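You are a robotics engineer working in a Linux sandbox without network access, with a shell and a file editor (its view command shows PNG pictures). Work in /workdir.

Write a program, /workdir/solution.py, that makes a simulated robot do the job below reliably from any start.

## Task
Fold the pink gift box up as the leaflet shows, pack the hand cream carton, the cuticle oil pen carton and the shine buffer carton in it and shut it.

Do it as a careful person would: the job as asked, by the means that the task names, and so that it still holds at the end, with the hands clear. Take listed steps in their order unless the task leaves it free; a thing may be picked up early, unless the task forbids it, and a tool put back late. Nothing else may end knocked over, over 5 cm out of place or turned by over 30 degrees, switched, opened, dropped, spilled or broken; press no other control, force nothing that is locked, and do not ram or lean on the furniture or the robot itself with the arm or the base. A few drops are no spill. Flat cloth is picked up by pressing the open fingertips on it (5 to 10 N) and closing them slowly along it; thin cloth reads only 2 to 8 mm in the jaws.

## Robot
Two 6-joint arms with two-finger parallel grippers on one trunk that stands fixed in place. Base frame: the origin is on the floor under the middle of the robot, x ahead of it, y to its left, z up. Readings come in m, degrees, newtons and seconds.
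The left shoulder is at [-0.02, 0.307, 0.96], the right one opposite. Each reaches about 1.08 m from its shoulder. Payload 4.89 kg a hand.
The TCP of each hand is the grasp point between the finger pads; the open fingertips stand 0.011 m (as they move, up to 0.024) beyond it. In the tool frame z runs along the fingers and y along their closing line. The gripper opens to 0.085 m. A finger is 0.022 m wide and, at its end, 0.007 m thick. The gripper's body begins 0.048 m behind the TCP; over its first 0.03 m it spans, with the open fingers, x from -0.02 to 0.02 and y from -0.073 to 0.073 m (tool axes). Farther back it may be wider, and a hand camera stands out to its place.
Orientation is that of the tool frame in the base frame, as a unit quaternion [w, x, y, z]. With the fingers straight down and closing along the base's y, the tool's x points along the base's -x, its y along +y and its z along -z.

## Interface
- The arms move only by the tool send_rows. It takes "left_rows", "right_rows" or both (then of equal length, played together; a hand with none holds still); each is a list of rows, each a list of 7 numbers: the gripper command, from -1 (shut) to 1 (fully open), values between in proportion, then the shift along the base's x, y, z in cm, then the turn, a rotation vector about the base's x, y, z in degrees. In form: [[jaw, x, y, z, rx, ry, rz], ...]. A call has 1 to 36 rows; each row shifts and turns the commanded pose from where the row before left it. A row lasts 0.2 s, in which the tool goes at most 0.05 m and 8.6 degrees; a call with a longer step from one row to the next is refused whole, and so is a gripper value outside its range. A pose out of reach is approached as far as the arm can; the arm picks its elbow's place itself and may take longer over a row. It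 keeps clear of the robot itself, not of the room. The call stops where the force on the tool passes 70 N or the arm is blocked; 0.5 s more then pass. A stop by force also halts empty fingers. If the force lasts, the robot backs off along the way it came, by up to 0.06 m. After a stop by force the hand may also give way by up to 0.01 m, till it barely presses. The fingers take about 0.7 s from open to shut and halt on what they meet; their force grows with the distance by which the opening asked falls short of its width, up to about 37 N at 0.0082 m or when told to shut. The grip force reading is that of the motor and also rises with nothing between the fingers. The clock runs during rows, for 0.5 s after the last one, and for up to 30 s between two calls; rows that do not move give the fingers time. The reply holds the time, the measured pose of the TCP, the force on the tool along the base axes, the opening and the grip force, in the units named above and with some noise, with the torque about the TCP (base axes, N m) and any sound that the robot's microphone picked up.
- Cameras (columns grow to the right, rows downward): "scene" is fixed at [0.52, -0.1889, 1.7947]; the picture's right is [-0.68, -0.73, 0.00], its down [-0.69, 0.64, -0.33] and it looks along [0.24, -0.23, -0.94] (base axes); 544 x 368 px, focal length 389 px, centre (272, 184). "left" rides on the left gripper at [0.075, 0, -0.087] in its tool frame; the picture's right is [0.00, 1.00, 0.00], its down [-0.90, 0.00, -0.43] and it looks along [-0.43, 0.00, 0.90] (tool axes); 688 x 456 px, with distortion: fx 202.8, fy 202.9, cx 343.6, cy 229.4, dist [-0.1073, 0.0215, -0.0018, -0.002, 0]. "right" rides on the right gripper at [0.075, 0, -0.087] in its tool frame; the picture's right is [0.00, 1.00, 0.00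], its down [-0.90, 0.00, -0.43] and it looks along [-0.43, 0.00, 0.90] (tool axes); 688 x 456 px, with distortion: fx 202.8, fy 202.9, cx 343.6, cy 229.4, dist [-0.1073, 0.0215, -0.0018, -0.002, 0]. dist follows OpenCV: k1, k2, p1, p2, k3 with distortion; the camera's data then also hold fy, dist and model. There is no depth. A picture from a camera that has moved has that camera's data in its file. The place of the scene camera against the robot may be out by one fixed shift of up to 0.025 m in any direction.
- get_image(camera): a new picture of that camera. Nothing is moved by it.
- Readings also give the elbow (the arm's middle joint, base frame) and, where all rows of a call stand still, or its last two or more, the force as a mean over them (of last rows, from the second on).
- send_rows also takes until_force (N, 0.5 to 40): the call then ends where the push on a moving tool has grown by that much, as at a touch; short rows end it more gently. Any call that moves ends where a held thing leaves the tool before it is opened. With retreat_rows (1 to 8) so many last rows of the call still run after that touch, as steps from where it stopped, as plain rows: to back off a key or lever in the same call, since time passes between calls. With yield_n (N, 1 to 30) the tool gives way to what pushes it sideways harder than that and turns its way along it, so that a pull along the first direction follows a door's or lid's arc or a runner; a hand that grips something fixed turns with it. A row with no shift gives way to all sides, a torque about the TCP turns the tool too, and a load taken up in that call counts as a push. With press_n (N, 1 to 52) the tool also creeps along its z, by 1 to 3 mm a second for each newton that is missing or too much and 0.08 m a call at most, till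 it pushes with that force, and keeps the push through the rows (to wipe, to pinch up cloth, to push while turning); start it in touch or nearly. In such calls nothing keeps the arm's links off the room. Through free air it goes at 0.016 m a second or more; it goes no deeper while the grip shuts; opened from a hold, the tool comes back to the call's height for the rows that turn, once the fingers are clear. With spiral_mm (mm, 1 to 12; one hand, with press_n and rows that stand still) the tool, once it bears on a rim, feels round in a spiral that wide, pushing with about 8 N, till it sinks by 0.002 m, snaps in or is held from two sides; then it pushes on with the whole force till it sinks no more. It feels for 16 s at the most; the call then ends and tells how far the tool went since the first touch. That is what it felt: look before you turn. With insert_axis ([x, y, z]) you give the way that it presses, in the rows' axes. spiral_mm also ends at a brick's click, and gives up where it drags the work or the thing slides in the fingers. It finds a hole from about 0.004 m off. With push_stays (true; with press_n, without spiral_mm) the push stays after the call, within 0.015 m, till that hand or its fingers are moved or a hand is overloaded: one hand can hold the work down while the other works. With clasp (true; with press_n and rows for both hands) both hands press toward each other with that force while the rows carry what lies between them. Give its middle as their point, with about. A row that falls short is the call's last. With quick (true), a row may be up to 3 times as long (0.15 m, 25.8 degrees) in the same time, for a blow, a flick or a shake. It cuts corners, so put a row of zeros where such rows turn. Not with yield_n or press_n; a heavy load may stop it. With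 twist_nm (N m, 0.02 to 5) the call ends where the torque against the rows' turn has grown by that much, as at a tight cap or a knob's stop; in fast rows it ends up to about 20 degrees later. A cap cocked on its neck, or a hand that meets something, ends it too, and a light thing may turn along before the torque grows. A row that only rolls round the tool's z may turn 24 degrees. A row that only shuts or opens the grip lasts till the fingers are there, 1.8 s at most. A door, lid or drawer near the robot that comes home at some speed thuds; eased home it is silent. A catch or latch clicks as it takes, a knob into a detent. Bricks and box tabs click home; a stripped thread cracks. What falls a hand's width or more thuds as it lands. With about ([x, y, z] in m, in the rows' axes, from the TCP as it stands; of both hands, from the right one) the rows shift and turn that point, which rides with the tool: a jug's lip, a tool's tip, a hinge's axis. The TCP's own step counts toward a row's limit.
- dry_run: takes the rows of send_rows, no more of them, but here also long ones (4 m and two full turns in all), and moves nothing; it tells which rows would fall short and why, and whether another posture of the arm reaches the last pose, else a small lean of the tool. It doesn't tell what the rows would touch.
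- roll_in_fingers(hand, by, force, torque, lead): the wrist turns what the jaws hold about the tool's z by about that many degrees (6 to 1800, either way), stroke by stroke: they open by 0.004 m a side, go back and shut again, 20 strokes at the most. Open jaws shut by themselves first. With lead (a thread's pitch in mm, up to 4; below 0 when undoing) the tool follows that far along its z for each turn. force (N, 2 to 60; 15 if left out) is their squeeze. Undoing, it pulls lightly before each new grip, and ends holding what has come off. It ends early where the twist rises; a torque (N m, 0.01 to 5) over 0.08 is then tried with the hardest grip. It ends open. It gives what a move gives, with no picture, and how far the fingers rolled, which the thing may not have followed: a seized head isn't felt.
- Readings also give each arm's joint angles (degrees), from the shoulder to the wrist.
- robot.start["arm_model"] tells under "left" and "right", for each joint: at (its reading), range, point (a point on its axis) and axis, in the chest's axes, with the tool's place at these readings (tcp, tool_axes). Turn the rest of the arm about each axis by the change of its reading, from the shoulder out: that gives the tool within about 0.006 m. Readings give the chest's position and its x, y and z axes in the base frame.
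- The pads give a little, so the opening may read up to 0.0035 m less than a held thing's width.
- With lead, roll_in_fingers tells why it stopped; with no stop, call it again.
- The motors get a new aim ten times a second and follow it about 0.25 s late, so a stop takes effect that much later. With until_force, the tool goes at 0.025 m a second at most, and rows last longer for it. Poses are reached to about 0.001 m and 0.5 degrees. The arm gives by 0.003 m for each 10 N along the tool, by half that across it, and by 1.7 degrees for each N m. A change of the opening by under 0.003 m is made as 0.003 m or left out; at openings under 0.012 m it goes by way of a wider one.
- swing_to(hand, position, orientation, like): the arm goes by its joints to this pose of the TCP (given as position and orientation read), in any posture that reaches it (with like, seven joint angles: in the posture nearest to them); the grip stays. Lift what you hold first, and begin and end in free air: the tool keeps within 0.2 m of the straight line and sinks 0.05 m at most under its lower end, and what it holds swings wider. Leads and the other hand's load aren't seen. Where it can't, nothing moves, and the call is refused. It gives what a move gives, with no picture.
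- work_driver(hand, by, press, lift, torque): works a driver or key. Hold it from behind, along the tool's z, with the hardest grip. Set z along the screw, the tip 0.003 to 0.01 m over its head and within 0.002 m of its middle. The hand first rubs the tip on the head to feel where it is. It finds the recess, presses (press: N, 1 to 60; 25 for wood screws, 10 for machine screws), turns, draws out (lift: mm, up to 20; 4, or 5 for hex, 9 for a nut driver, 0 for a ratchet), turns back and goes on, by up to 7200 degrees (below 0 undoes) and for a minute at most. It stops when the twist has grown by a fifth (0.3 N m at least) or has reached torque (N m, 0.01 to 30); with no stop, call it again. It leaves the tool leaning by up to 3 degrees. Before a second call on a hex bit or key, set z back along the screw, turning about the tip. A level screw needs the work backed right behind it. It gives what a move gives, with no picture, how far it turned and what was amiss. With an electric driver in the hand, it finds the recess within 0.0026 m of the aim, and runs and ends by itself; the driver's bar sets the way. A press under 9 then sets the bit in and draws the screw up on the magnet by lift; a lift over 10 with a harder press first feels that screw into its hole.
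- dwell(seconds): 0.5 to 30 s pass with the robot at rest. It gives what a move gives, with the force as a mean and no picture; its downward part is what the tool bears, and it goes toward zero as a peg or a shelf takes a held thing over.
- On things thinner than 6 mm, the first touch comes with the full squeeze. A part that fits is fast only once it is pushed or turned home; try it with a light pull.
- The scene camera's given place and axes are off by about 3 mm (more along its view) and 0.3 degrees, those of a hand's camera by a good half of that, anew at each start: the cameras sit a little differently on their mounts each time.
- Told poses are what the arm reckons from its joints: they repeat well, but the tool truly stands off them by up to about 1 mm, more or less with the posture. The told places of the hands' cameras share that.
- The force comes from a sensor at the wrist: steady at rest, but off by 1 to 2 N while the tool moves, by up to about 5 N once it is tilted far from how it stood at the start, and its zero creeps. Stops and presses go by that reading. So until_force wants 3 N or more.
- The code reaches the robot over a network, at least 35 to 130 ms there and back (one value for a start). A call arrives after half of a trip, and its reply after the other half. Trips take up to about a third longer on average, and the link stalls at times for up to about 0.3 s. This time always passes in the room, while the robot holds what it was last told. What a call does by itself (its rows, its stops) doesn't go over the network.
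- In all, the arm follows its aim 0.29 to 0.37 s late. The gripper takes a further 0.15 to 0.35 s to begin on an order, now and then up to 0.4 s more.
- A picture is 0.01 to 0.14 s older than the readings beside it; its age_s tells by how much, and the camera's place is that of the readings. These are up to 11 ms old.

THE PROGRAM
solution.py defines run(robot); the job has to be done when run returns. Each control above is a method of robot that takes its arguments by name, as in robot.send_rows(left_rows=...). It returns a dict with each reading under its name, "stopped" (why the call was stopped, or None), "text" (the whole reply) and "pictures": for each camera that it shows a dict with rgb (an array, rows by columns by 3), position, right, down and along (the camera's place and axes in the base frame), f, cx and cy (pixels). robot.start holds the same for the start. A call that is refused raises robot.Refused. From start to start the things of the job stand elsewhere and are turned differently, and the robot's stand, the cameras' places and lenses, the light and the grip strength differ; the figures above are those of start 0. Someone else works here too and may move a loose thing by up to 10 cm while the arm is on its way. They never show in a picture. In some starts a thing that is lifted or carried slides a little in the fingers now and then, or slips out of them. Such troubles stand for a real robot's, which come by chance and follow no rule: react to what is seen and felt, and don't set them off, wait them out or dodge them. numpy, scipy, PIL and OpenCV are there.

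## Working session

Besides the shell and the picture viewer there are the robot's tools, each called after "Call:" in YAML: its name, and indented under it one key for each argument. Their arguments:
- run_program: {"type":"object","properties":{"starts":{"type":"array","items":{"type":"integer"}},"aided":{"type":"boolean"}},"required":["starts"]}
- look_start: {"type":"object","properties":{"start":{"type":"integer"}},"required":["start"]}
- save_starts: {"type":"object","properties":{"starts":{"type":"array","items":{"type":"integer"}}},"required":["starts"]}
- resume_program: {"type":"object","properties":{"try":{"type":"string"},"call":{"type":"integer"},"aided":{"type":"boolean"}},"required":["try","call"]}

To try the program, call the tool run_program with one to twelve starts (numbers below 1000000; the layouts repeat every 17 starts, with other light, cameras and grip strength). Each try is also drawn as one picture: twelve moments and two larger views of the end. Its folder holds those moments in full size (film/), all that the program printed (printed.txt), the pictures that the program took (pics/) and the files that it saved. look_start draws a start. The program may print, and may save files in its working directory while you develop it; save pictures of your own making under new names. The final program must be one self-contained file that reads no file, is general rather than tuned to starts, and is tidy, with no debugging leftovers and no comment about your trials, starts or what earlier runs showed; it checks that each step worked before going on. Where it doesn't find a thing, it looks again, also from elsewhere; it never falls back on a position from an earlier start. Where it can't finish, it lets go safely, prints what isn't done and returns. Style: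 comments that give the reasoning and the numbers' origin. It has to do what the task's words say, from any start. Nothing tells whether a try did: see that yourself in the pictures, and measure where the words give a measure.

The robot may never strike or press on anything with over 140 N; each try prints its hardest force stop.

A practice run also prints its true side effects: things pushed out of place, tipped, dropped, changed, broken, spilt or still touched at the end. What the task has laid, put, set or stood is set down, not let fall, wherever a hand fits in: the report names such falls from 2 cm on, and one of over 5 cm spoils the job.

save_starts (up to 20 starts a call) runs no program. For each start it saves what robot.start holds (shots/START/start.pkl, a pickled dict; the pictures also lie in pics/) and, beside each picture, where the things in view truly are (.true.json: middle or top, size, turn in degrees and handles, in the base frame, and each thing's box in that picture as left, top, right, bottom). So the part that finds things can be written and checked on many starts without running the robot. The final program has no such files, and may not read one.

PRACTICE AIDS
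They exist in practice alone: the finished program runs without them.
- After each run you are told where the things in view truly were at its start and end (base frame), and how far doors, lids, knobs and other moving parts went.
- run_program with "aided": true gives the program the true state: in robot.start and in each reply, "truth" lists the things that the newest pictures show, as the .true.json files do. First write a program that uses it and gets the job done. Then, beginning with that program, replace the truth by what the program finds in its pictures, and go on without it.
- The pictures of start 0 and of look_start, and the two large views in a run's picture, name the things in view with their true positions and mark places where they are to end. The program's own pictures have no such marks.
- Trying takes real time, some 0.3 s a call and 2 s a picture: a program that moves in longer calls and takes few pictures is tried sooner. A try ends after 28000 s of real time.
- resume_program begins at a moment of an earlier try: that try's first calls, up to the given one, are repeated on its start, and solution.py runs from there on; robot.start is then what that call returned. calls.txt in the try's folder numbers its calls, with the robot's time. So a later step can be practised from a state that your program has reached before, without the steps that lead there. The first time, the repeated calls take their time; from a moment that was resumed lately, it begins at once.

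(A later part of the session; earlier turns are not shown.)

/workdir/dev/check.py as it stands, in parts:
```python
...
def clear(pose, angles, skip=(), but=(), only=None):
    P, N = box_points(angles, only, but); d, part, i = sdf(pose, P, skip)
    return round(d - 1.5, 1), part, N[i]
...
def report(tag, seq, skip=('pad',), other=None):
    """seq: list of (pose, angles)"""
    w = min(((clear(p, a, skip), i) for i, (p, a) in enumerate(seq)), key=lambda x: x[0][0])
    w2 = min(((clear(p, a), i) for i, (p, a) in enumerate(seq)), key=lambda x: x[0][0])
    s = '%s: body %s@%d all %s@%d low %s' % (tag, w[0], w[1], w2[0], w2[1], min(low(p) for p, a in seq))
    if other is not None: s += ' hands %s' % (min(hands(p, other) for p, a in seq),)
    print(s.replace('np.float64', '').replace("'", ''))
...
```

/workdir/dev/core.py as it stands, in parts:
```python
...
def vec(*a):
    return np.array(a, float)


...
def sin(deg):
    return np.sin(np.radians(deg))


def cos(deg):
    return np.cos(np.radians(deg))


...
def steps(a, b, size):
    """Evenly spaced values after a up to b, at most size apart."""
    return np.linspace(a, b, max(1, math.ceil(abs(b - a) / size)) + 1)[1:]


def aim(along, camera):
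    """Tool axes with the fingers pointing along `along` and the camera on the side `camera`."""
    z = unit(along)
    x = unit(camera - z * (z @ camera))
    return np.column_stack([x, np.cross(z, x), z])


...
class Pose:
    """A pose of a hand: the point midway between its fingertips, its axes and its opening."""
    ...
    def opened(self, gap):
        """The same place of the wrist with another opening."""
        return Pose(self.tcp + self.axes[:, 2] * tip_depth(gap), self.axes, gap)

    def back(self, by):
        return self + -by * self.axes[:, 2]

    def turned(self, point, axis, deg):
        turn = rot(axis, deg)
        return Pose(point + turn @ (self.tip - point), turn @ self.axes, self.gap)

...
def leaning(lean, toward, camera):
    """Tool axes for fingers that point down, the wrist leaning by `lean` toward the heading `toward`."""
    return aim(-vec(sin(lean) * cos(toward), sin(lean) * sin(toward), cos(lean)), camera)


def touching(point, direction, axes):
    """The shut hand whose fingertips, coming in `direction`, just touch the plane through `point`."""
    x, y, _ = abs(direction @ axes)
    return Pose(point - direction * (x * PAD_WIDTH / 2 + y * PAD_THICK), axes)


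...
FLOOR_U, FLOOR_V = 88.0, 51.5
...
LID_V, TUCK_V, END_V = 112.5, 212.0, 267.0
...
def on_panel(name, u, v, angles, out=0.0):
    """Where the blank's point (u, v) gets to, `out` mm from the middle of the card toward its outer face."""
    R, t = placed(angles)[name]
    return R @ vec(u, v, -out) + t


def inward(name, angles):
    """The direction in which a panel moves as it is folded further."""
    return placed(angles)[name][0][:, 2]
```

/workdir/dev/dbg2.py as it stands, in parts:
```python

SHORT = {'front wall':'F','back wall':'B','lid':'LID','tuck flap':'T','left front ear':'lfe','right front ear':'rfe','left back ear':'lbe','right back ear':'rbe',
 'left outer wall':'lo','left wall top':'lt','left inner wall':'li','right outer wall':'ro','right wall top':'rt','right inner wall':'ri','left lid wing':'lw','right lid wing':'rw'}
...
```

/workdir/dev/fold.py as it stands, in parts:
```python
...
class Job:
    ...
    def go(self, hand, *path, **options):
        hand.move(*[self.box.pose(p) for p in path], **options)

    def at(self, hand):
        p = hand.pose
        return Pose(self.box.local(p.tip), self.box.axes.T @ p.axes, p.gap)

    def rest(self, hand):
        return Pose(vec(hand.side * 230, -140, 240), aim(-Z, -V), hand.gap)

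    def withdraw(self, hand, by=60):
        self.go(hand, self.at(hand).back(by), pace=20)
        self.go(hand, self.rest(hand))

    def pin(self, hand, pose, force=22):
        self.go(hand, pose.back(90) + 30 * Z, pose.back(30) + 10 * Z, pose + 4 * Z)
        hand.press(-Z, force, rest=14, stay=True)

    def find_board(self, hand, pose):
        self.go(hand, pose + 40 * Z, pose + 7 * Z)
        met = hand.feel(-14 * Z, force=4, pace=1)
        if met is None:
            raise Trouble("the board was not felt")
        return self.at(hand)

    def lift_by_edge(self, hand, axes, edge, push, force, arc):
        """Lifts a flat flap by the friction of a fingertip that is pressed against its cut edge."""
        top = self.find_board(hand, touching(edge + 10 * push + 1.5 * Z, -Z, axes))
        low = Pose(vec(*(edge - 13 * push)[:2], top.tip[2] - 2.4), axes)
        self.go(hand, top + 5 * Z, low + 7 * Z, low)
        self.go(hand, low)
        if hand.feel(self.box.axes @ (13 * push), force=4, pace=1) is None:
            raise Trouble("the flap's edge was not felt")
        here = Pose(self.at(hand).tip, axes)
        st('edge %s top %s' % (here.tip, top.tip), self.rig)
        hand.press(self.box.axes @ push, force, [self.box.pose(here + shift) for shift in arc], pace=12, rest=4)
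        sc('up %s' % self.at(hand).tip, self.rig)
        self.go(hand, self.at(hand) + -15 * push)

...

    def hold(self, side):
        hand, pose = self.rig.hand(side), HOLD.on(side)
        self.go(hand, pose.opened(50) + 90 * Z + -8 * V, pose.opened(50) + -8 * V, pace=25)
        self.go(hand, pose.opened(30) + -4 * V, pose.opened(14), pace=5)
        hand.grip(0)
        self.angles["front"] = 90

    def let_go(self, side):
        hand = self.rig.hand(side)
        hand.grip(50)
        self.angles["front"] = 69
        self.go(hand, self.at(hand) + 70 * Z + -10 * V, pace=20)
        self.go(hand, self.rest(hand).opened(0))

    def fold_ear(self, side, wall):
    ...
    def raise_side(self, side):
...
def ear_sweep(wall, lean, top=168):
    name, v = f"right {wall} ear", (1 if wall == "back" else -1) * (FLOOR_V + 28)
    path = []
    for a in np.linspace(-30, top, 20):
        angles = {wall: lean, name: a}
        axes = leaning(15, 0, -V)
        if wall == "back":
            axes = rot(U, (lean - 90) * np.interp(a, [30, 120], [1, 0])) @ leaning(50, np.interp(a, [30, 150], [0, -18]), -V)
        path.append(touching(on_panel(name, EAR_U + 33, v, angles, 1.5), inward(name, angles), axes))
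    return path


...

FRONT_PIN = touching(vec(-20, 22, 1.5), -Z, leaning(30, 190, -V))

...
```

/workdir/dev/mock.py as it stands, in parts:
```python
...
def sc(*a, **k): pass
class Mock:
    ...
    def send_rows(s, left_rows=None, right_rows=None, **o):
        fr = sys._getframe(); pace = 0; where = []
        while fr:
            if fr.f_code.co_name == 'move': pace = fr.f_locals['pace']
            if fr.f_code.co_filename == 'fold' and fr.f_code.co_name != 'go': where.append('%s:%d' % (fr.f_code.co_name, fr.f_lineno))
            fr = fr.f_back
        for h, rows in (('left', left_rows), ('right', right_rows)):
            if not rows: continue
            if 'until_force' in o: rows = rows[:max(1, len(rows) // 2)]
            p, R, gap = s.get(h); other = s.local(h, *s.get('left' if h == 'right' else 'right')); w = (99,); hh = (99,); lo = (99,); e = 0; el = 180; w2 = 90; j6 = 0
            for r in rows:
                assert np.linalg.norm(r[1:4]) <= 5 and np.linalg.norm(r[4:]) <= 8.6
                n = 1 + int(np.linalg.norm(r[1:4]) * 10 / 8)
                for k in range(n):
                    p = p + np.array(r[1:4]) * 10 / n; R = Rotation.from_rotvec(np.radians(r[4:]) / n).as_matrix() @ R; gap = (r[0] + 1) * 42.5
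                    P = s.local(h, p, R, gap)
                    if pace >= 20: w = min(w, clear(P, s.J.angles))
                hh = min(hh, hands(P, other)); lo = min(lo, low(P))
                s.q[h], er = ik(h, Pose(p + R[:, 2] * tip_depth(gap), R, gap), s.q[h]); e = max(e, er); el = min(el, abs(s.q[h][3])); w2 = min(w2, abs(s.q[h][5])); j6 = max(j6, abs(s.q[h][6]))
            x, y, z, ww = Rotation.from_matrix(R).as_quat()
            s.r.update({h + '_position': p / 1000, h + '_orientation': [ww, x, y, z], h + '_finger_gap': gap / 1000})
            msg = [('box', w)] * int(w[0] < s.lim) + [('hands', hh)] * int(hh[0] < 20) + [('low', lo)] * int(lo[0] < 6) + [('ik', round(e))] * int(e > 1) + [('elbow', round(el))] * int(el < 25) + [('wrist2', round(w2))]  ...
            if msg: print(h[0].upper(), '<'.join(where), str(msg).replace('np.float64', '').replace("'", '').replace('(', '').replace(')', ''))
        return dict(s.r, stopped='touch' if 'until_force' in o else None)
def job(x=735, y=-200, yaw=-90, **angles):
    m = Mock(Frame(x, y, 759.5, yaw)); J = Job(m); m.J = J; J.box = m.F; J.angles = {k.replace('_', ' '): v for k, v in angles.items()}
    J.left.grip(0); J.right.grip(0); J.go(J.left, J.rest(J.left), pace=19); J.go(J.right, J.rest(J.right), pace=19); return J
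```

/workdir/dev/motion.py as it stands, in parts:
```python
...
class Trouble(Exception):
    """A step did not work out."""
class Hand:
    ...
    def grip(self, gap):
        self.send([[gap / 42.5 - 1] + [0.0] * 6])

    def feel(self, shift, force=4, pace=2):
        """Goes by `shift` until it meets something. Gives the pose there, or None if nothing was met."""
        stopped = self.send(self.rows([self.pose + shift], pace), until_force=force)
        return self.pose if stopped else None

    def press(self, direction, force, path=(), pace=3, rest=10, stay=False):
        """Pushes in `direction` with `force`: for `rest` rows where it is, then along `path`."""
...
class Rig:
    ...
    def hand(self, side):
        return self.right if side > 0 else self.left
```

```bash
cd /workdir
python3 - <<'E'
s=open('dev/fold.py').read()
a=s.index('    def lift_by_edge'); b=s.index('    def hold(self')
s=s[:a]+'''    def lift_by_edge(self, hand, axes, edge, push, force, carry):
        """Lifts a flat flap by the friction of a fingertip that is pressed against its cut edge."""
        top = self.find_board(hand, touching(edge + 10 * push + 1.5 * Z, -Z, axes))
        low = Pose(vec(*(edge - 13 * push)[:2], top.tip[2] - 2.4), axes)
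        self.go(hand, top + 5 * Z, low + 7 * Z, low, pace=15)
        self.go(hand, low, pace=15)
        if hand.feel(self.box.axes @ (13 * push), force=4, pace=1) is None:
            raise Trouble("the flap's edge was not felt")
        path = carry(Pose(self.at(hand).tip, axes))
        hand.press(self.box.axes @ push, force, [self.box.pose(p) for p in path], pace=14, rest=4)
        sc('up, crept %s' % (self.at(hand).tip - path[-1].tip), self.rig)
        self.go(hand, self.at(hand) + -15 * push, pace=15)

    def start_back(self):
        def carry(pose):
            bends = [(a, min(a, 10)) for a in (2, 4, 6, 8, *range(10, 46, 4), 42, 38, 34, 30, 26)] + [(22, 5), (19, 2)]
            return [pose.turned(LID_V * V, U, lid).turned(FLOOR_V * V, U, back) for back, lid in bends]
        self.lift_by_edge(self.right, leaning(6, 270, -V), vec(72.5, 232, 0), -U, 7, carry)
        self.angles["back"] = 17
        self.swing(self.right, hook, 3, 75, 22, side=45 * U)
        self.angles["back"] = 35
        self.go(self.right, self.at(self.right) + 120 * Z, self.rest(self.right))

    def start_front(self):
        def carry(pose):
            return [pose + 60 * vec(0, 1 - cos(a), sin(a)) for a in (2, 4, 6, 8, *range(10, 46, 3), 40, 35, 30, 25, 20)]
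        self.lift_by_edge(self.right, aim(-Z, U), vec(40, -111.5, 0), V, 14, carry)
        self.angles["front"] = 20
        self.go(self.right, self.at(self.right) + vec(0, -30, 10))
        self.swing(self.right, poke, 14, 75, 25, side=-30 * V)
        self.angles["front"] = 36

    def swing(self, hand, poser, start, top, end, side, then=(), hold=0):
        path = [poser(a) for a in np.r_[start, steps(start, top, 7)]]
        self.go(hand, path[0] + 1.3 * side + 40 * Z, path[0] + side)
        self.go(hand, *path, *then, pace=14)
        if hold:
            self.rig.reply = self.rig.robot.dwell(seconds=hold)
        sc('top', self.rig)
        self.go(hand, *then[::-1], *[poser(a) for a in np.r_[top, steps(top, end, 7)]], pace=14)
        self.go(hand, self.at(hand) + side, pace=15)

    def set_back(self, top=153):
        then = [touching(on_panel("lid", 52, 205, {"back": 130, "lid": 9}, 1.5), inward("back", {"back": 135}), leaning(25, 10, -V))]
        then += [press_back(a) for a in np.r_[130, steps(130, top, 4)]]
        self.swing(self.right, hook, self.angles["back"] - 15, 130, 68, 45 * U, then, hold=12)
        self.angles["back"] = 86
        self.go(self.right, self.at(self.right) + 60 * U, self.rest(self.right))

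    def set_front(self, top=153):
        self.swing(self.right, poke, self.angles["front"] - 12, top, 68, -30 * V, hold=12)
        self.angles["front"] = 86
        self.go(self.right, self.rest(self.right))

'''+s[b:]
a=s.index('FRONT_PIN =')
s=s[:a]+'''FLOOR_PIN = touching(vec(-10, 0, 1.5), -Z, leaning(38, 195, -V))
SIDE_PIN = touching(vec(-172, 0, 1.5), -Z, leaning(35, 180, -V))


def hook(a):
    angles = {"back": a, "lid": min(a, 9)}
    n = inward("tuck", angles)
    pose = touching(on_panel("tuck", 72.5, 236, angles, 1.5), n, leaning(55, 345, -V)).back(-20) + -5 * n
    return pose + max(0, 6.5 - pose.tip[2]) * Z


def press_back(a):
    angles = {"back": a}
    return touching(on_panel("back", 25, 99, angles, 1.5), inward("back", angles), leaning(12, 60, -V))


def poke(a):
    angles = {"front": a}
    axes = leaning(np.interp(a, [110, 160], [45, 30]), 270, U)
    return touching(on_panel("front", 35, -100, angles, 1.5), inward("front", angles), axes)
'''
s=s.replace("leaning(50, np.interp(a, [30, 150], [0, -18]), -V)","leaning(61, np.interp(a, [30, 150], [0, -15]), -V)").replace("np.linspace(-30, top, 20)","np.linspace(-38, top, 20)")
s=s.replace('''        self.angles["front"] = 69
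''','').replace('''pose.opened(50) + 90 * Z + -8 * V, pose.opened(50) + -8 * V, pace=25)
        self.go(hand, pose.opened(30) + -4 * V, pose.opened(14), pace=5)''','''pose.opened(40) + 90 * Z, pose.opened(40), pace=25)''').replace("hand.grip(50)","hand.grip(40)").replace("70 * Z + -10 * V","70 * Z")
s=s.replace('''        hand.press(-Z, force, rest=14, stay=True)
''','''        hand.press(-Z, force, rest=14, stay=True)

    def unpin(self, hand):
        self.go(hand, self.at(hand) + 12 * Z, pace=6)
        self.withdraw(hand, 90)
''')
open('dev/fold.py','w').write(s)
E
cat > /tmp/m1.py <<'E'
exec(open('/workdir/dev/mock.py').read())
J=job(); L,R=J.left,J.right; J.rig.robot.dwell=lambda seconds: dict(J.rig.robot.r,stopped=None)
J.pin(L,FLOOR_PIN); J.start_back(); J.start_front(); J.unpin(L); J.pin(L,SIDE_PIN); J.set_back(); J.set_front(); J.unpin(L)
A=np.arange(4,131,9); seq=[(hook(a),{'back':a,'lid':min(a,9)}) for a in A]; report('hook',seq,skip=('pad','foll')); print([clear(p,a)[0] for p,a in seq], hook(3).tip)
report('pb',[(press_back(a),{'back':a,'right back ear':e}) for a,e in ((130,0),(150,-35))],skip=('pad','foll'))
report('pin',[(FLOOR_PIN,{'back':a,'lid':10,'front':a}) for a in (0,50,80)]); report('spin',[(SIDE_PIN,{'back':a,'front':a}) for a in (90,120,150)])
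report('poke',[(poke(a),{'front':a,'back':95}) for a in range(15,154,9)],skip=('pad','foll'))
for lean in (80,95): report('ear',[(p,{'back':lean,'right back ear':a}) for p,a in zip(ear_sweep('back',87),np.linspace(-38,168,20))],skip=('pad','foll'))
J.hold(1); J.fold_ear(-1,'back'); J.fold_ear(-1,'front'); J.go(L,J.rest(L)); J.let_go(1); J.hold(-1); J.fold_ear(1,'back'); J.fold_ear(1,'front'); J.go(R,J.rest(R)); J.raise_side(1)
E
python3 /tmp/m1.py | sed 's/np.float64//g; s/[()]//g'
```

```text
L pin:28 [box, 4.2, pad1, floor]
R swing:76<start_back:61 [low, 5.4, coup-1]
R swing:77<start_back:61 [low, 5.4, coup-1]
L pin:28 [box, 4.1, pad1, left inner]
R swing:76<set_back:87 [box, -5.1, pad-1, front]
hook: body 4.9, knuck1, tuck@7 all -5.1, pad1, tuck@0 low 5.4, coup-1
[-5.1, -3.3, -2.6, -1.6, -1.0, -0.1, 1.3, 2.1, 2.8, 4.4, 5.2, 4.7, 2.8, 1.5, -0.5] [ 56.6751977  240.79037507   6.5       ]
pb: body 23.5, cam, tuck@0 all 0.2, pad-1, back@0 low 63.7, knuck-1
pin: body 2.7, foll1, floor@0 all 0.6, pad1, floor@0 low 23.1, knuck1
spin: body 2.5, foll1, left inner@0 all 0.4, pad1, left inner@0 low 25.5, knuck1
poke: body 22.2, knuck-1, front@1 all -5.1, pad-1, front@1 low 15.8, knuck1
ear: body 9.5, coup1, right wing@0 all -5.1, pad1, right back ear@2 low 14.5, coup-1
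ear: body 1.3, link1, right wing@19 all -4.6, pad-1, right back ear@0 low 14.5, coup-1
L hold:98 [box, 2.2, link-1, left front ear]
```

```bash
cd /workdir && ls dev runs
```

```text
dev:
base.py
cam.py
check.py
core.py
dbg.py
dbg2.py
e1.py
e10.py
e11.py
e2.py
e3.py
e4.py
e5.py
e6.py
e7.py
e8.py
e9.py
fold.py
mk.sh
mock.py
mont.py
motion.py
x1.py
x2.py
x3.py

runs:
002_start2
003_start2
004_start2
005_start2
006_start2
007_start2
008_start2
009_start2
010_start2
011_start2
012_start2
013_start10
014_start10
015_start10
016_start10
017_start10
018_start10
019_start10
020_start10
021_start10
```

```bash
cd /workdir && cat dev/core.py dev/motion.py
```

```text
import math

import cv2
import numpy as np
from scipy.optimize import least_squares
from scipy.spatial.transform import Rotation

# ---------------------------------------------------------------------------
# Geometry. All lengths are in mm and all angles in degrees.
# ---------------------------------------------------------------------------

U, V, Z = np.eye(3)


def vec(*a):
    return np.array(a, float)


def unit(v):
    return np.asarray(v, float) / np.linalg.norm(v)


def sin(deg):
    return np.sin(np.radians(deg))


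def cos(deg):
    return np.cos(np.radians(deg))


def wrap(deg):
    return (deg + 180) % 360 - 180


def rot(axis, deg):
    return Rotation.from_rotvec(unit(axis) * math.radians(deg)).as_matrix()


def steps(a, b, size):
    """Evenly spaced values after a up to b, at most size apart."""
    return np.linspace(a, b, max(1, math.ceil(abs(b - a) / size)) + 1)[1:]


def aim(along, camera):
    """Tool axes with the fingers pointing along `along` and the camera on the side `camera`."""
    z = unit(along)
    x = unit(camera - z * (z @ camera))
    return np.column_stack([x, np.cross(z, x), z])


def tip_depth(gap):
    """How far the fingertips stand beyond the TCP: they ride on a 57 mm link, 24.1 shut, 11 open."""
    return 24.1 + math.sqrt(57.15 ** 2 - (gap / 2 - 5.9) ** 2) - 56.85


class Pose:
    """A pose of a hand: the point midway between its fingertips, its axes and its opening."""

    def __init__(self, tip, axes, gap=0.0):
        self.tip, self.axes, self.gap = np.asarray(tip, float), axes, gap

    @property
    def tcp(self):
        return self.tip - self.axes[:, 2] * tip_depth(self.gap)

    def __add__(self, shift):
        return Pose(self.tip + shift, self.axes, self.gap)

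    def opened(self, gap):
        """The same place of the wrist with another opening."""
        return Pose(self.tcp + self.axes[:, 2] * tip_depth(gap), self.axes, gap)

    def back(self, by):
        return self + -by * self.axes[:, 2]

    def turned(self, point, axis, deg):
        turn = rot(axis, deg)
        return Pose(point + turn @ (self.tip - point), turn @ self.axes, self.gap)

    def on(self, side):
        """A pose planned for the right end of the box, for that end (1) or mirrored for the left one (-1)."""
        flip = vec(side, 1, 1)
        return Pose(self.tip * flip, flip[:, None] * self.axes * vec(1, side, 1), self.gap)


def leaning(lean, toward, camera):
    """Tool axes for fingers that point down, the wrist leaning by `lean` toward the heading `toward`."""
    return aim(-vec(sin(lean) * cos(toward), sin(lean) * sin(toward), cos(lean)), camera)


def touching(point, direction, axes):
    """The shut hand whose fingertips, coming in `direction`, just touch the plane through `point`."""
    x, y, _ = abs(direction @ axes)
    return Pose(point - direction * (x * PAD_WIDTH / 2 + y * PAD_THICK), axes)


PAD_WIDTH, PAD_THICK = 22.0, 7.2


class Frame:
    """The box's frame: origin mid floor, u to the right of its front wall, v toward the lid, z up."""

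    def __init__(self, x, y, z, yaw):
        self.origin, self.yaw, self.axes = vec(x, y, z), yaw, rot(Z, yaw)

    def point(self, p):
        return self.origin + p @ self.axes.T

    def local(self, p):
        return (p - self.origin) @ self.axes

    def pose(self, pose):
        return Pose(self.point(pose.tip), self.axes @ pose.axes, pose.gap)


# The blank, measured on close pictures of it. Creases lie in the middle of the 3 mm card.
CARD = 3.0
FLOOR_U, FLOOR_V = 88.0, 51.5
HEIGHT = 61.0
EAR_U, WING_U, TOP_U, INNER_U, END_U = 85.0, 76.5, 149.0, 156.0, 215.0
LID_V, TUCK_V, END_V = 112.5, 212.0, 267.0


def blank_panels():
    """name: (parent, a point of its crease, the crease's axis, outline on the flat blank)."""
    def both(half):
        return half + [(-u, v) for u, v in reversed(half)]

    panels = {
        "floor": (None, None, None, both([(FLOOR_U, -FLOOR_V), (FLOOR_U, FLOOR_V)])),
        "front": ("floor", -FLOOR_V * V, -U, both([(0, -101.5), (7, -104), (10, -111.5), (EAR_U, -111.5),
                                                   (EAR_U, -FLOOR_V)])),
        "back": ("floor", FLOOR_V * V, U, both([(EAR_U, FLOOR_V), (EAR_U, LID_V)])),
        "lid": ("back", LID_V * V, U, both([(WING_U, LID_V), (WING_U, TUCK_V)])),
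        "tuck": ("lid", TUCK_V * V, U, both([(72.5, TUCK_V), (72.5, 247), (70, 257), (63, 264.5), (53, END_V)])),
    }
    ear = [(EAR_U, 54.5), (129, 54.5), (132, 58), (132, 95), (109, 108.5), (EAR_U, 110)]
    for side, name in ((1, "right"), (-1, "left")):
        def add(part, parent, crease, outline):
            panels[f"{name} {part}"] = (parent, side * crease * U, -side * V, [(side * u, v) for u, v in outline])
        add("front ear", "front", EAR_U, [(u, -v) for u, v in ear])
        add("back ear", "back", EAR_U, ear)
        add("outer", "floor", FLOOR_U, [(FLOOR_U, -52.5), (TOP_U, -52.5), (TOP_U, 52.5), (FLOOR_U, 52.5)])
        add("top", f"{name} outer", TOP_U, [(TOP_U, -49.5), (INNER_U, -49.5), (INNER_U, 49.5), (TOP_U, 49.5)])
        add("inner", f"{name} top", INNER_U, [(INNER_U, -49), (END_U, -46.5), (END_U, 46.5), (INNER_U, 49)])
        add("wing", "lid", WING_U, [(WING_U, 115), (88, 117), (100, 123), (115, 136), (129, 157), (129, 186),
                                    (WING_U, 208)])
    return panels


PANELS = blank_panels()


def placed(angles):
    """For each panel (R, t) that takes its points from the flat blank to their place at these crease angles."""
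    out = {}
    for name, (parent, point, axis, _) in PANELS.items():
        if parent is None:
            out[name] = (np.eye(3), np.zeros(3))
            continue
        (R, t), turn = out[parent], rot(axis, angles.get(name, 0.0))
        out[name] = (R @ turn, t + R @ (point - turn @ point))
    return out


def on_panel(name, u, v, angles, out=0.0):
    """Where the blank's point (u, v) gets to, `out` mm from the middle of the card toward its outer face."""
    R, t = placed(angles)[name]
    return R @ vec(u, v, -out) + t


def inward(name, angles):
    """The direction in which a panel moves as it is folded further."""
    return placed(angles)[name][0][:, 2]



# ---------------------------------------------------------------------------
# Moving the hands
# ---------------------------------------------------------------------------

class Trouble(Exception):
    """A step did not work out."""


class Hand:
    """One arm. Its poses are given in the base frame."""

    def __init__(self, rig, name):
        self.rig, self.name = rig, name
        self.side = 1 if name == "right" else -1
        self.gap = self.reading("finger_gap") * 1000

    def reading(self, what):
        return np.array(self.rig.reply[f"{self.name}_{what}"])

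    @property
    def pose(self):
        w, x, y, z = self.reading("orientation")
        axes = Rotation.from_quat([x, y, z, w]).as_matrix()
        return Pose(self.reading("position") * 1000 + axes[:, 2] * tip_depth(self.gap), axes, self.gap)

    def rows(self, path, pace):
        """Rows of at most `pace` mm and 8 degrees that lead from the present pose through `path`."""
        rows, last = [], self.pose
        for pose in path:
            shift = pose.tcp - last.tcp
            turn = np.degrees(Rotation.from_matrix(pose.axes @ last.axes.T).as_rotvec())
            count = max(1, math.ceil(np.linalg.norm(shift) / pace), math.ceil(np.linalg.norm(turn) / 8))
            for gap in np.linspace(last.gap, pose.gap, count + 1)[1:]:
                rows.append([float(x) for x in (gap / 42.5 - 1, *shift / count / 10, *turn / count)])
            last = pose
        return rows

    def send(self, rows, **options):
        """Plays the rows, 36 to a call. Tells why they were stopped, if they were."""
        for i in range(0, len(rows), 36):
            part = rows[i:i + 36]
            self.rig.reply = self.rig.robot.send_rows(**{f"{self.name}_rows": part}, **options)
            self.gap = (part[-1][0] + 1) * 42.5
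            if self.rig.reply["stopped"]:
                return self.rig.reply["stopped"]
        return None

    def move(self, *path, pace=40, **options):
        stopped = self.send(self.rows(path, pace), **options)
        if stopped:
            raise Trouble(f"the {self.name} hand was stopped: {stopped}")

    def grip(self, gap):
        self.send([[gap / 42.5 - 1] + [0.0] * 6])

    def feel(self, shift, force=4, pace=2):
        """Goes by `shift` until it meets something. Gives the pose there, or None if nothing was met."""
        stopped = self.send(self.rows([self.pose + shift], pace), until_force=force)
        return self.pose if stopped else None

    def press(self, direction, force, path=(), pace=3, rest=10, stay=False):
        """Pushes in `direction` with `force`: for `rest` rows where it is, then along `path`."""
        rows = [[self.gap / 42.5 - 1] + [0.0] * 6] * rest + self.rows(path, pace)
        options = dict(press_n=force, insert_axis=[float(x) for x in direction], push_stays=stay)
        stopped = self.send(rows, **options)
        if stopped:
            raise Trouble(f"the {self.name} hand was stopped while pressing: {stopped}")


class Rig:
    def __init__(self, robot):
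        self.robot, self.reply = robot, robot.start
        self.left, self.right = Hand(self, "left"), Hand(self, "right")

    def hand(self, side):
        return self.right if side > 0 else self.left
```

```bash
cd /workdir && cat dev/fold.py dev/dbg2.py dev/mk.sh dev/x2.py dev/x3.py; cat /tmp/m1.py
```

```text
# ---------------------------------------------------------------------------
# Folding. Poses are in the box's frame.
# ---------------------------------------------------------------------------

class Job:
    def __init__(self, robot):
        self.rig = Rig(robot)
        self.left, self.right = self.rig.left, self.rig.right
        self.box, self.angles = None, {}

    def go(self, hand, *path, **options):
        hand.move(*[self.box.pose(p) for p in path], **options)

    def at(self, hand):
        p = hand.pose
        return Pose(self.box.local(p.tip), self.box.axes.T @ p.axes, p.gap)

    def rest(self, hand):
        return Pose(vec(hand.side * 230, -140, 240), aim(-Z, -V), hand.gap)

    def withdraw(self, hand, by=60):
        self.go(hand, self.at(hand).back(by), pace=20)
        self.go(hand, self.rest(hand))

    def pin(self, hand, pose, force=22):
        self.go(hand, pose.back(90) + 30 * Z, pose.back(30) + 10 * Z, pose + 4 * Z)
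        hand.press(-Z, force, rest=14, stay=True)

    def unpin(self, hand):
        self.go(hand, self.at(hand) + 12 * Z, pace=6)
        self.withdraw(hand, 90)

    def find_board(self, hand, pose):
        self.go(hand, pose + 40 * Z, pose + 7 * Z)
        met = hand.feel(-14 * Z, force=4, pace=1)
        if met is None:
            raise Trouble("the board was not felt")
        return self.at(hand)

    def lift_by_edge(self, hand, axes, edge, push, force, carry):
        """Lifts a flat flap by the friction of a fingertip that is pressed against its cut edge."""
        top = self.find_board(hand, touching(edge + 10 * push + 1.5 * Z, -Z, axes))
        low = Pose(vec(*(edge - 13 * push)[:2], top.tip[2] - 2.4), axes)
        self.go(hand, top + 5 * Z, low + 7 * Z, low, pace=15)
        self.go(hand, low, pace=15)
        if hand.feel(self.box.axes @ (13 * push), force=4, pace=1) is None:
            raise Trouble("the flap's edge was not felt")
        path = carry(Pose(self.at(hand).tip, axes))
        hand.press(self.box.axes @ push, force, [self.box.pose(p) for p in path], pace=14, rest=4)
        sc('up, crept %s' % (self.at(hand).tip - path[-1].tip), self.rig)
        self.go(hand, self.at(hand) + -15 * push, pace=15)

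    def start_back(self):
        def carry(pose):
            bends = [(a, min(a, 10)) for a in (2, 4, 6, 8, *range(10, 46, 4), 42, 38, 34, 30, 26)] + [(22, 5), (19, 2)]
            return [pose.turned(LID_V * V, U, lid).turned(FLOOR_V * V, U, back) for back, lid in bends]
        self.lift_by_edge(self.right, leaning(6, 270, -V), vec(72.5, 232, 0), -U, 7, carry)
        self.angles["back"] = 17
        self.swing(self.right, hook, 3, 75, 22, side=45 * U)
        self.angles["back"] = 35
        self.go(self.right, self.at(self.right) + 120 * Z, self.rest(self.right))

    def start_front(self):
        def carry(pose):
            return [pose + 60 * vec(0, 1 - cos(a), sin(a)) for a in (2, 4, 6, 8, *range(10, 46, 3), 40, 35, 30, 25, 20)]
        self.lift_by_edge(self.right, aim(-Z, U), vec(40, -111.5, 0), V, 14, carry)
        self.angles["front"] = 20
        self.go(self.right, self.at(self.right) + vec(0, -30, 10))
        self.swing(self.right, poke, 14, 75, 25, side=-30 * V)
        self.angles["front"] = 36

    def swing(self, hand, poser, start, top, end, side, then=(), hold=0):
        path = [poser(a) for a in np.r_[start, steps(start, top, 7)]]
        self.go(hand, path[0] + 1.3 * side + 40 * Z, path[0] + side)
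        self.go(hand, *path, *then, pace=14)
        if hold:
            self.rig.reply = self.rig.robot.dwell(seconds=hold)
        sc('top', self.rig)
        self.go(hand, *then[::-1], *[poser(a) for a in np.r_[top, steps(top, end, 7)]], pace=14)
        self.go(hand, self.at(hand) + side, pace=15)

    def set_back(self, top=153):
        then = [touching(on_panel("lid", 52, 205, {"back": 130, "lid": 9}, 1.5), inward("back", {"back": 135}), leaning(25, 10, -V))]
        then += [press_back(a) for a in np.r_[130, steps(130, top, 4)]]
        self.swing(self.right, hook, self.angles["back"] - 15, 130, 68, 45 * U, then, hold=12)
        self.angles["back"] = 86
        self.go(self.right, self.at(self.right) + 60 * U, self.rest(self.right))

    def set_front(self, top=153):
        self.swing(self.right, poke, self.angles["front"] - 12, top, 68, -30 * V, hold=12)
        self.angles["front"] = 86
        self.go(self.right, self.rest(self.right))

    def hold(self, side):
        hand, pose = self.rig.hand(side), HOLD.on(side)
        self.go(hand, pose.opened(40) + 90 * Z, pose.opened(40), pace=25)
        hand.grip(0)
        self.angles["front"] = 90

    def let_go(self, side):
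        hand = self.rig.hand(side)
        hand.grip(40)
        self.go(hand, self.at(hand) + 70 * Z, pace=20)
        self.go(hand, self.rest(hand).opened(0))

    def fold_ear(self, side, wall):
        hand = self.rig.hand(side)
        path = [p.on(side) for p in ear_sweep(wall, self.angles[wall])]
        aside = side * 55 * U if wall == "back" else 45 * Z
        self.go(hand, path[0] + 1.5 * aside + 50 * Z, path[0] + aside, path[0], pace=25)
        self.go(hand, *path, pace=12)
        sc('ear', self.rig)
        self.go(hand, *path[::-1][:12], pace=12)
        self.angles[f"{hand.name} {wall} ear"] = 86
        self.go(hand, self.at(hand).back(70), pace=20)

    def raise_side(self, side):
        hand, holder = self.rig.hand(side), self.rig.hand(-side)
        held = self.at(holder)
        self.go(holder, held + vec(0, 2, 19), held + vec(0, 7, 38), pace=8)
        path = [p.on(side) for p in side_sweep()]
        self.go(hand, path[0] + vec(side * 60, 0, 50), path[0] + side * 40 * U)
        self.go(hand, path[0], pace=10)
        sc('under', self.rig)
        self.go(holder, held + vec(0, 2, 19), held, pace=8)
        self.go(hand, *path, pace=12)


HOLD = Pose(vec(46, -FLOOR_V, 30), leaning(28, 0, -U))


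def ear_sweep(wall, lean, top=168):
    name, v = f"right {wall} ear", (1 if wall == "back" else -1) * (FLOOR_V + 28)
    path = []
    for a in np.linspace(-38, top, 20):
        angles = {wall: lean, name: a}
        axes = leaning(15, 0, -V)
        if wall == "back":
            axes = rot(U, (lean - 90) * np.interp(a, [30, 120], [1, 0])) @ leaning(61, np.interp(a, [30, 150], [0, -15]), -V)
        path.append(touching(on_panel(name, EAR_U + 33, v, angles, 1.5), inward(name, angles), axes))
    return path


def side_sweep():
    axes, path = leaning(50, 0, -V), []
    for a in np.linspace(7, 90, 12):
        angles = {"right outer": a}
        path.append(touching(on_panel("right inner", 195, np.interp(a, [15, 60], [-25, 0]), angles, 1.5), inward("right inner", angles), axes))
    return path


def roll_over():
    path = []
    for a in np.linspace(0, 90, 10)[1:]:
        angles = {"right outer": 90, "right top": a}
        point, n = on_panel("right inner", 195, 0, angles, 1.5), inward("right inner", angles)
        path.append(touching(point, n, leaning(50 - a * 50 / 90, 0, -V)))
    return path


def roll_down():
    axes, path = aim(-Z, -V), []
    for a in np.linspace(0, 90, 10):
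        angles = {"right outer": 90, "right top": 90, "right inner": a}
        inside = on_panel("right inner", 197, 0, angles, 1.5)
        outside = FLOOR_U + 1.5 + np.interp(a, [0, 20, 50], [10, 7, 1])
        path.append(Pose(vec((inside[0] + outside) / 2, 0, inside[2]), axes, outside - inside[0]))
    return path


FLOOR_PIN = touching(vec(-10, 0, 1.5), -Z, leaning(38, 195, -V))
SIDE_PIN = touching(vec(-172, 0, 1.5), -Z, leaning(35, 180, -V))


def hook(a):
    angles = {"back": a, "lid": min(a, 9)}
    n = inward("tuck", angles)
    pose = touching(on_panel("tuck", 72.5, 236, angles, 1.5), n, leaning(55, 345, -V)).back(-20) + -5 * n
    return pose + max(0, 6.5 - pose.tip[2]) * Z


def press_back(a):
    angles = {"back": a}
    return touching(on_panel("back", 25, 99, angles, 1.5), inward("back", angles), leaning(12, 60, -V))


def poke(a):
    angles = {"front": a}
    axes = leaning(np.interp(a, [110, 160], [45, 30]), 270, U)
    return touching(on_panel("front", 35, -100, angles, 1.5), inward("front", angles), axes)

SHORT = {'front wall':'F','back wall':'B','lid':'LID','tuck flap':'T','left front ear':'lfe','right front ear':'rfe','left back ear':'lbe','right back ear':'rbe',
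 'left outer wall':'lo','left wall top':'lt','left inner wall':'li','right outer wall':'ro','right wall top':'rt','right inner wall':'ri','left lid wing':'lw','right lid wing':'rw'}
LONG = {'F':'front','B':'back','LID':'lid','T':'tuck','lfe':'left front ear','rfe':'right front ear','lbe':'left back ear','rbe':'right back ear','lo':'left outer','lt':'left top','li':'left inner','ro':'right outer','rt':'right top','ri':'right inner','lw':'left wing','rw':'right wing'}
def truth(r): return {t['name']: t for t in r.get('truth', [])}
def true_angles(r):
    T = truth(r); return {LONG[k]: T['pink gift box ' + n]['now'] for n, k in SHORT.items() if 'pink gift box ' + n in T}
def true_frame(r):
    b = truth(r)['pink gift box']; return Frame(b['centre'][0] * 1000, b['centre'][1] * 1000, 759.5, b['yaw'])
_last = {}
def st(tag, rig, full=False):
    r = rig.reply; T = truth(r); out = []
    b = T.get('pink gift box')
    if b:
        s = '%d,%d,%d/%g t%s' % (*[round(1000 * x) for x in b['centre']], b['yaw'], b['tilt'])
        if s != _last.get('box') or full: out.append(s); _last['box'] = s
    for n, k in SHORT.items():
        t = T.get('pink gift box ' + n)
        if t and (abs(t['now'] - _last.get(k, 0)) > 1 or (full and abs(t['now']) > 1)): out.append('%s=%.0f' % (k, t['now'])); _last[k] = t['now']
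    f = lambda h: ','.join('%.0f' % x for x in r[h + '_force'])
    snd = [l for l in r['text'].split('\n') if 'sound' in l.lower() or 'click' in l.lower() or 'thud' in l.lower()] if 'text' in r else []
    print(tag, 'L' + f('left'), 'R' + f('right'), ' '.join(out), r.get('stopped') or '', *snd)
np.set_printoptions(suppress=True, precision=1, linewidth=200)
def sc(tag, rig, cam='scene', full=False):
    r = rig.robot.get_image(camera=cam); keep = rig.reply; rig.reply = dict(keep, truth=r['truth'], text='', stopped=None); st(tag, rig, full); rig.reply = keep; return r
#!/bin/bash
# mk.sh main.py [extra pieces]
cd /workdir/dev; cat core.py motion.py fold.py dbg2.py "$@" > ../solution.py; python3 -m py_compile ../solution.py

def run(robot):
    J = Job(robot); g = J.rig; L, R = J.left, J.right
    L.gap = R.gap = 0; J.angles = dict(front=68, back=67)
    J.box = true_frame(sc('start', g, full=True))
    J.hold(1); J.box = true_frame(sc('held', g))
    J.fold_ear(-1, 'back'); J.fold_ear(-1, 'front'); J.go(L, J.rest(L))
    J.let_go(1); r = sc('free', g); J.box = true_frame(r); J.angles['back'] = true_angles(r).get('back', 67)
    J.hold(-1)
    J.fold_ear(1, 'back'); J.fold_ear(1, 'front'); J.go(R, J.rest(R)); sc('ears', g, full=True)
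    J.raise_side(1); sc('raised', g); sc('', g, 'right')
    P = roll_over()
    for i in range(0, 9, 3): J.go(R, *P[i:i + 3], pace=10); sc('over', g, 'right')
    P = roll_down()
    J.go(R, P[0], pace=3); sc('open', g, 'right')
    for i in range(1, 10, 3): J.go(R, *P[i:i + 3], pace=3); st('', g); sc('down', g, 'right')
    R.grip(0); st('', g); print(R.reading('finger_gap')); sc('squeezed', g, 'right')
    R.grip(30); J.go(R, J.at(R) + 80 * Z, pace=20); sc('end', g, 'right'); J.go(R, J.rest(R)); sc('end', g, full=True)

def run(robot):
    J = Job(robot); g = J.rig; L, R = J.left, J.right
    L.gap = R.gap = 0
    J.box = true_frame(sc('start', g, full=True))
    J.pin(L, touching(vec(-165, 0, 1.5), -Z, leaning(35, 180, -V)), 25)
    def P(a): return touching(on_panel("front", 25, -100, {"front": a}, 1.5), inward("front", {"front": a}), leaning(np.interp(a, [110, 160], [45, 20]), 270, U))
    J.go(R, P(50).back(60), P(50)); robot.get_image(camera='left')
    cur = 50
    def to(a):
        nonlocal cur
        J.go(R, *[P(x) for x in steps(cur, a, 8)], pace=10); cur = a
    def A():
        a = true_angles(g.reply); return a.get('front'), a.get('left front ear')
    for top, hold, force in ((140, 0, 0), (140, 0, 0), (140, 10, 0), (140, 30, 0), (140, 60, 0), (152, 0, 0), (152, 30, 0), (160, 0, 15), (160, 0, 15), (160, 20, 15), (160, 0, 30), (160, 0, 45)):
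        to(top)
        if force: R.press(-Z, force, rest=10, stay=True)
        h = hold
        while h > 0: g.reply = robot.dwell(seconds=min(h, 30)); h -= 30
        a = A(); f = R.reading('force')
        if force: J.go(R, J.at(R) + 10 * Z); J.go(R, P(top - 15)); cur = top - 15
        to(58); b = A(); g.reply = robot.dwell(seconds=5); print(top, hold, force, f, a, '->', b, A())
    J.withdraw(R); J.withdraw(L)
exec(open('/workdir/dev/mock.py').read())
J=job(); L,R=J.left,J.right; J.rig.robot.dwell=lambda seconds: dict(J.rig.robot.r,stopped=None)
J.pin(L,FLOOR_PIN); J.start_back(); J.start_front(); J.unpin(L); J.pin(L,SIDE_PIN); J.set_back(); J.set_front(); J.unpin(L)
A=np.arange(4,131,9); seq=[(hook(a),{'back':a,'lid':min(a,9)}) for a in A]; report('hook',seq,skip=('pad','foll')); print([clear(p,a)[0] for p,a in seq], hook(3).tip)
report('pb',[(press_back(a),{'back':a,'right back ear':e}) for a,e in ((130,0),(150,-35))],skip=('pad','foll'))
report('pin',[(FLOOR_PIN,{'back':a,'lid':10,'front':a}) for a in (0,50,80)]); report('spin',[(SIDE_PIN,{'back':a,'front':a}) for a in (90,120,150)])
report('poke',[(poke(a),{'front':a,'back':95}) for a in range(15,154,9)],skip=('pad','foll'))
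for lean in (80,95): report('ear',[(p,{'back':lean,'right back ear':a}) for p,a in zip(ear_sweep('back',87),np.linspace(-38,168,20))],skip=('pad','foll'))
J.hold(1); J.fold_ear(-1,'back'); J.fold_ear(-1,'front'); J.go(L,J.rest(L)); J.let_go(1); J.hold(-1); J.fold_ear(1,'back'); J.fold_ear(1,'front'); J.go(R,J.rest(R)); J.raise_side(1)
```

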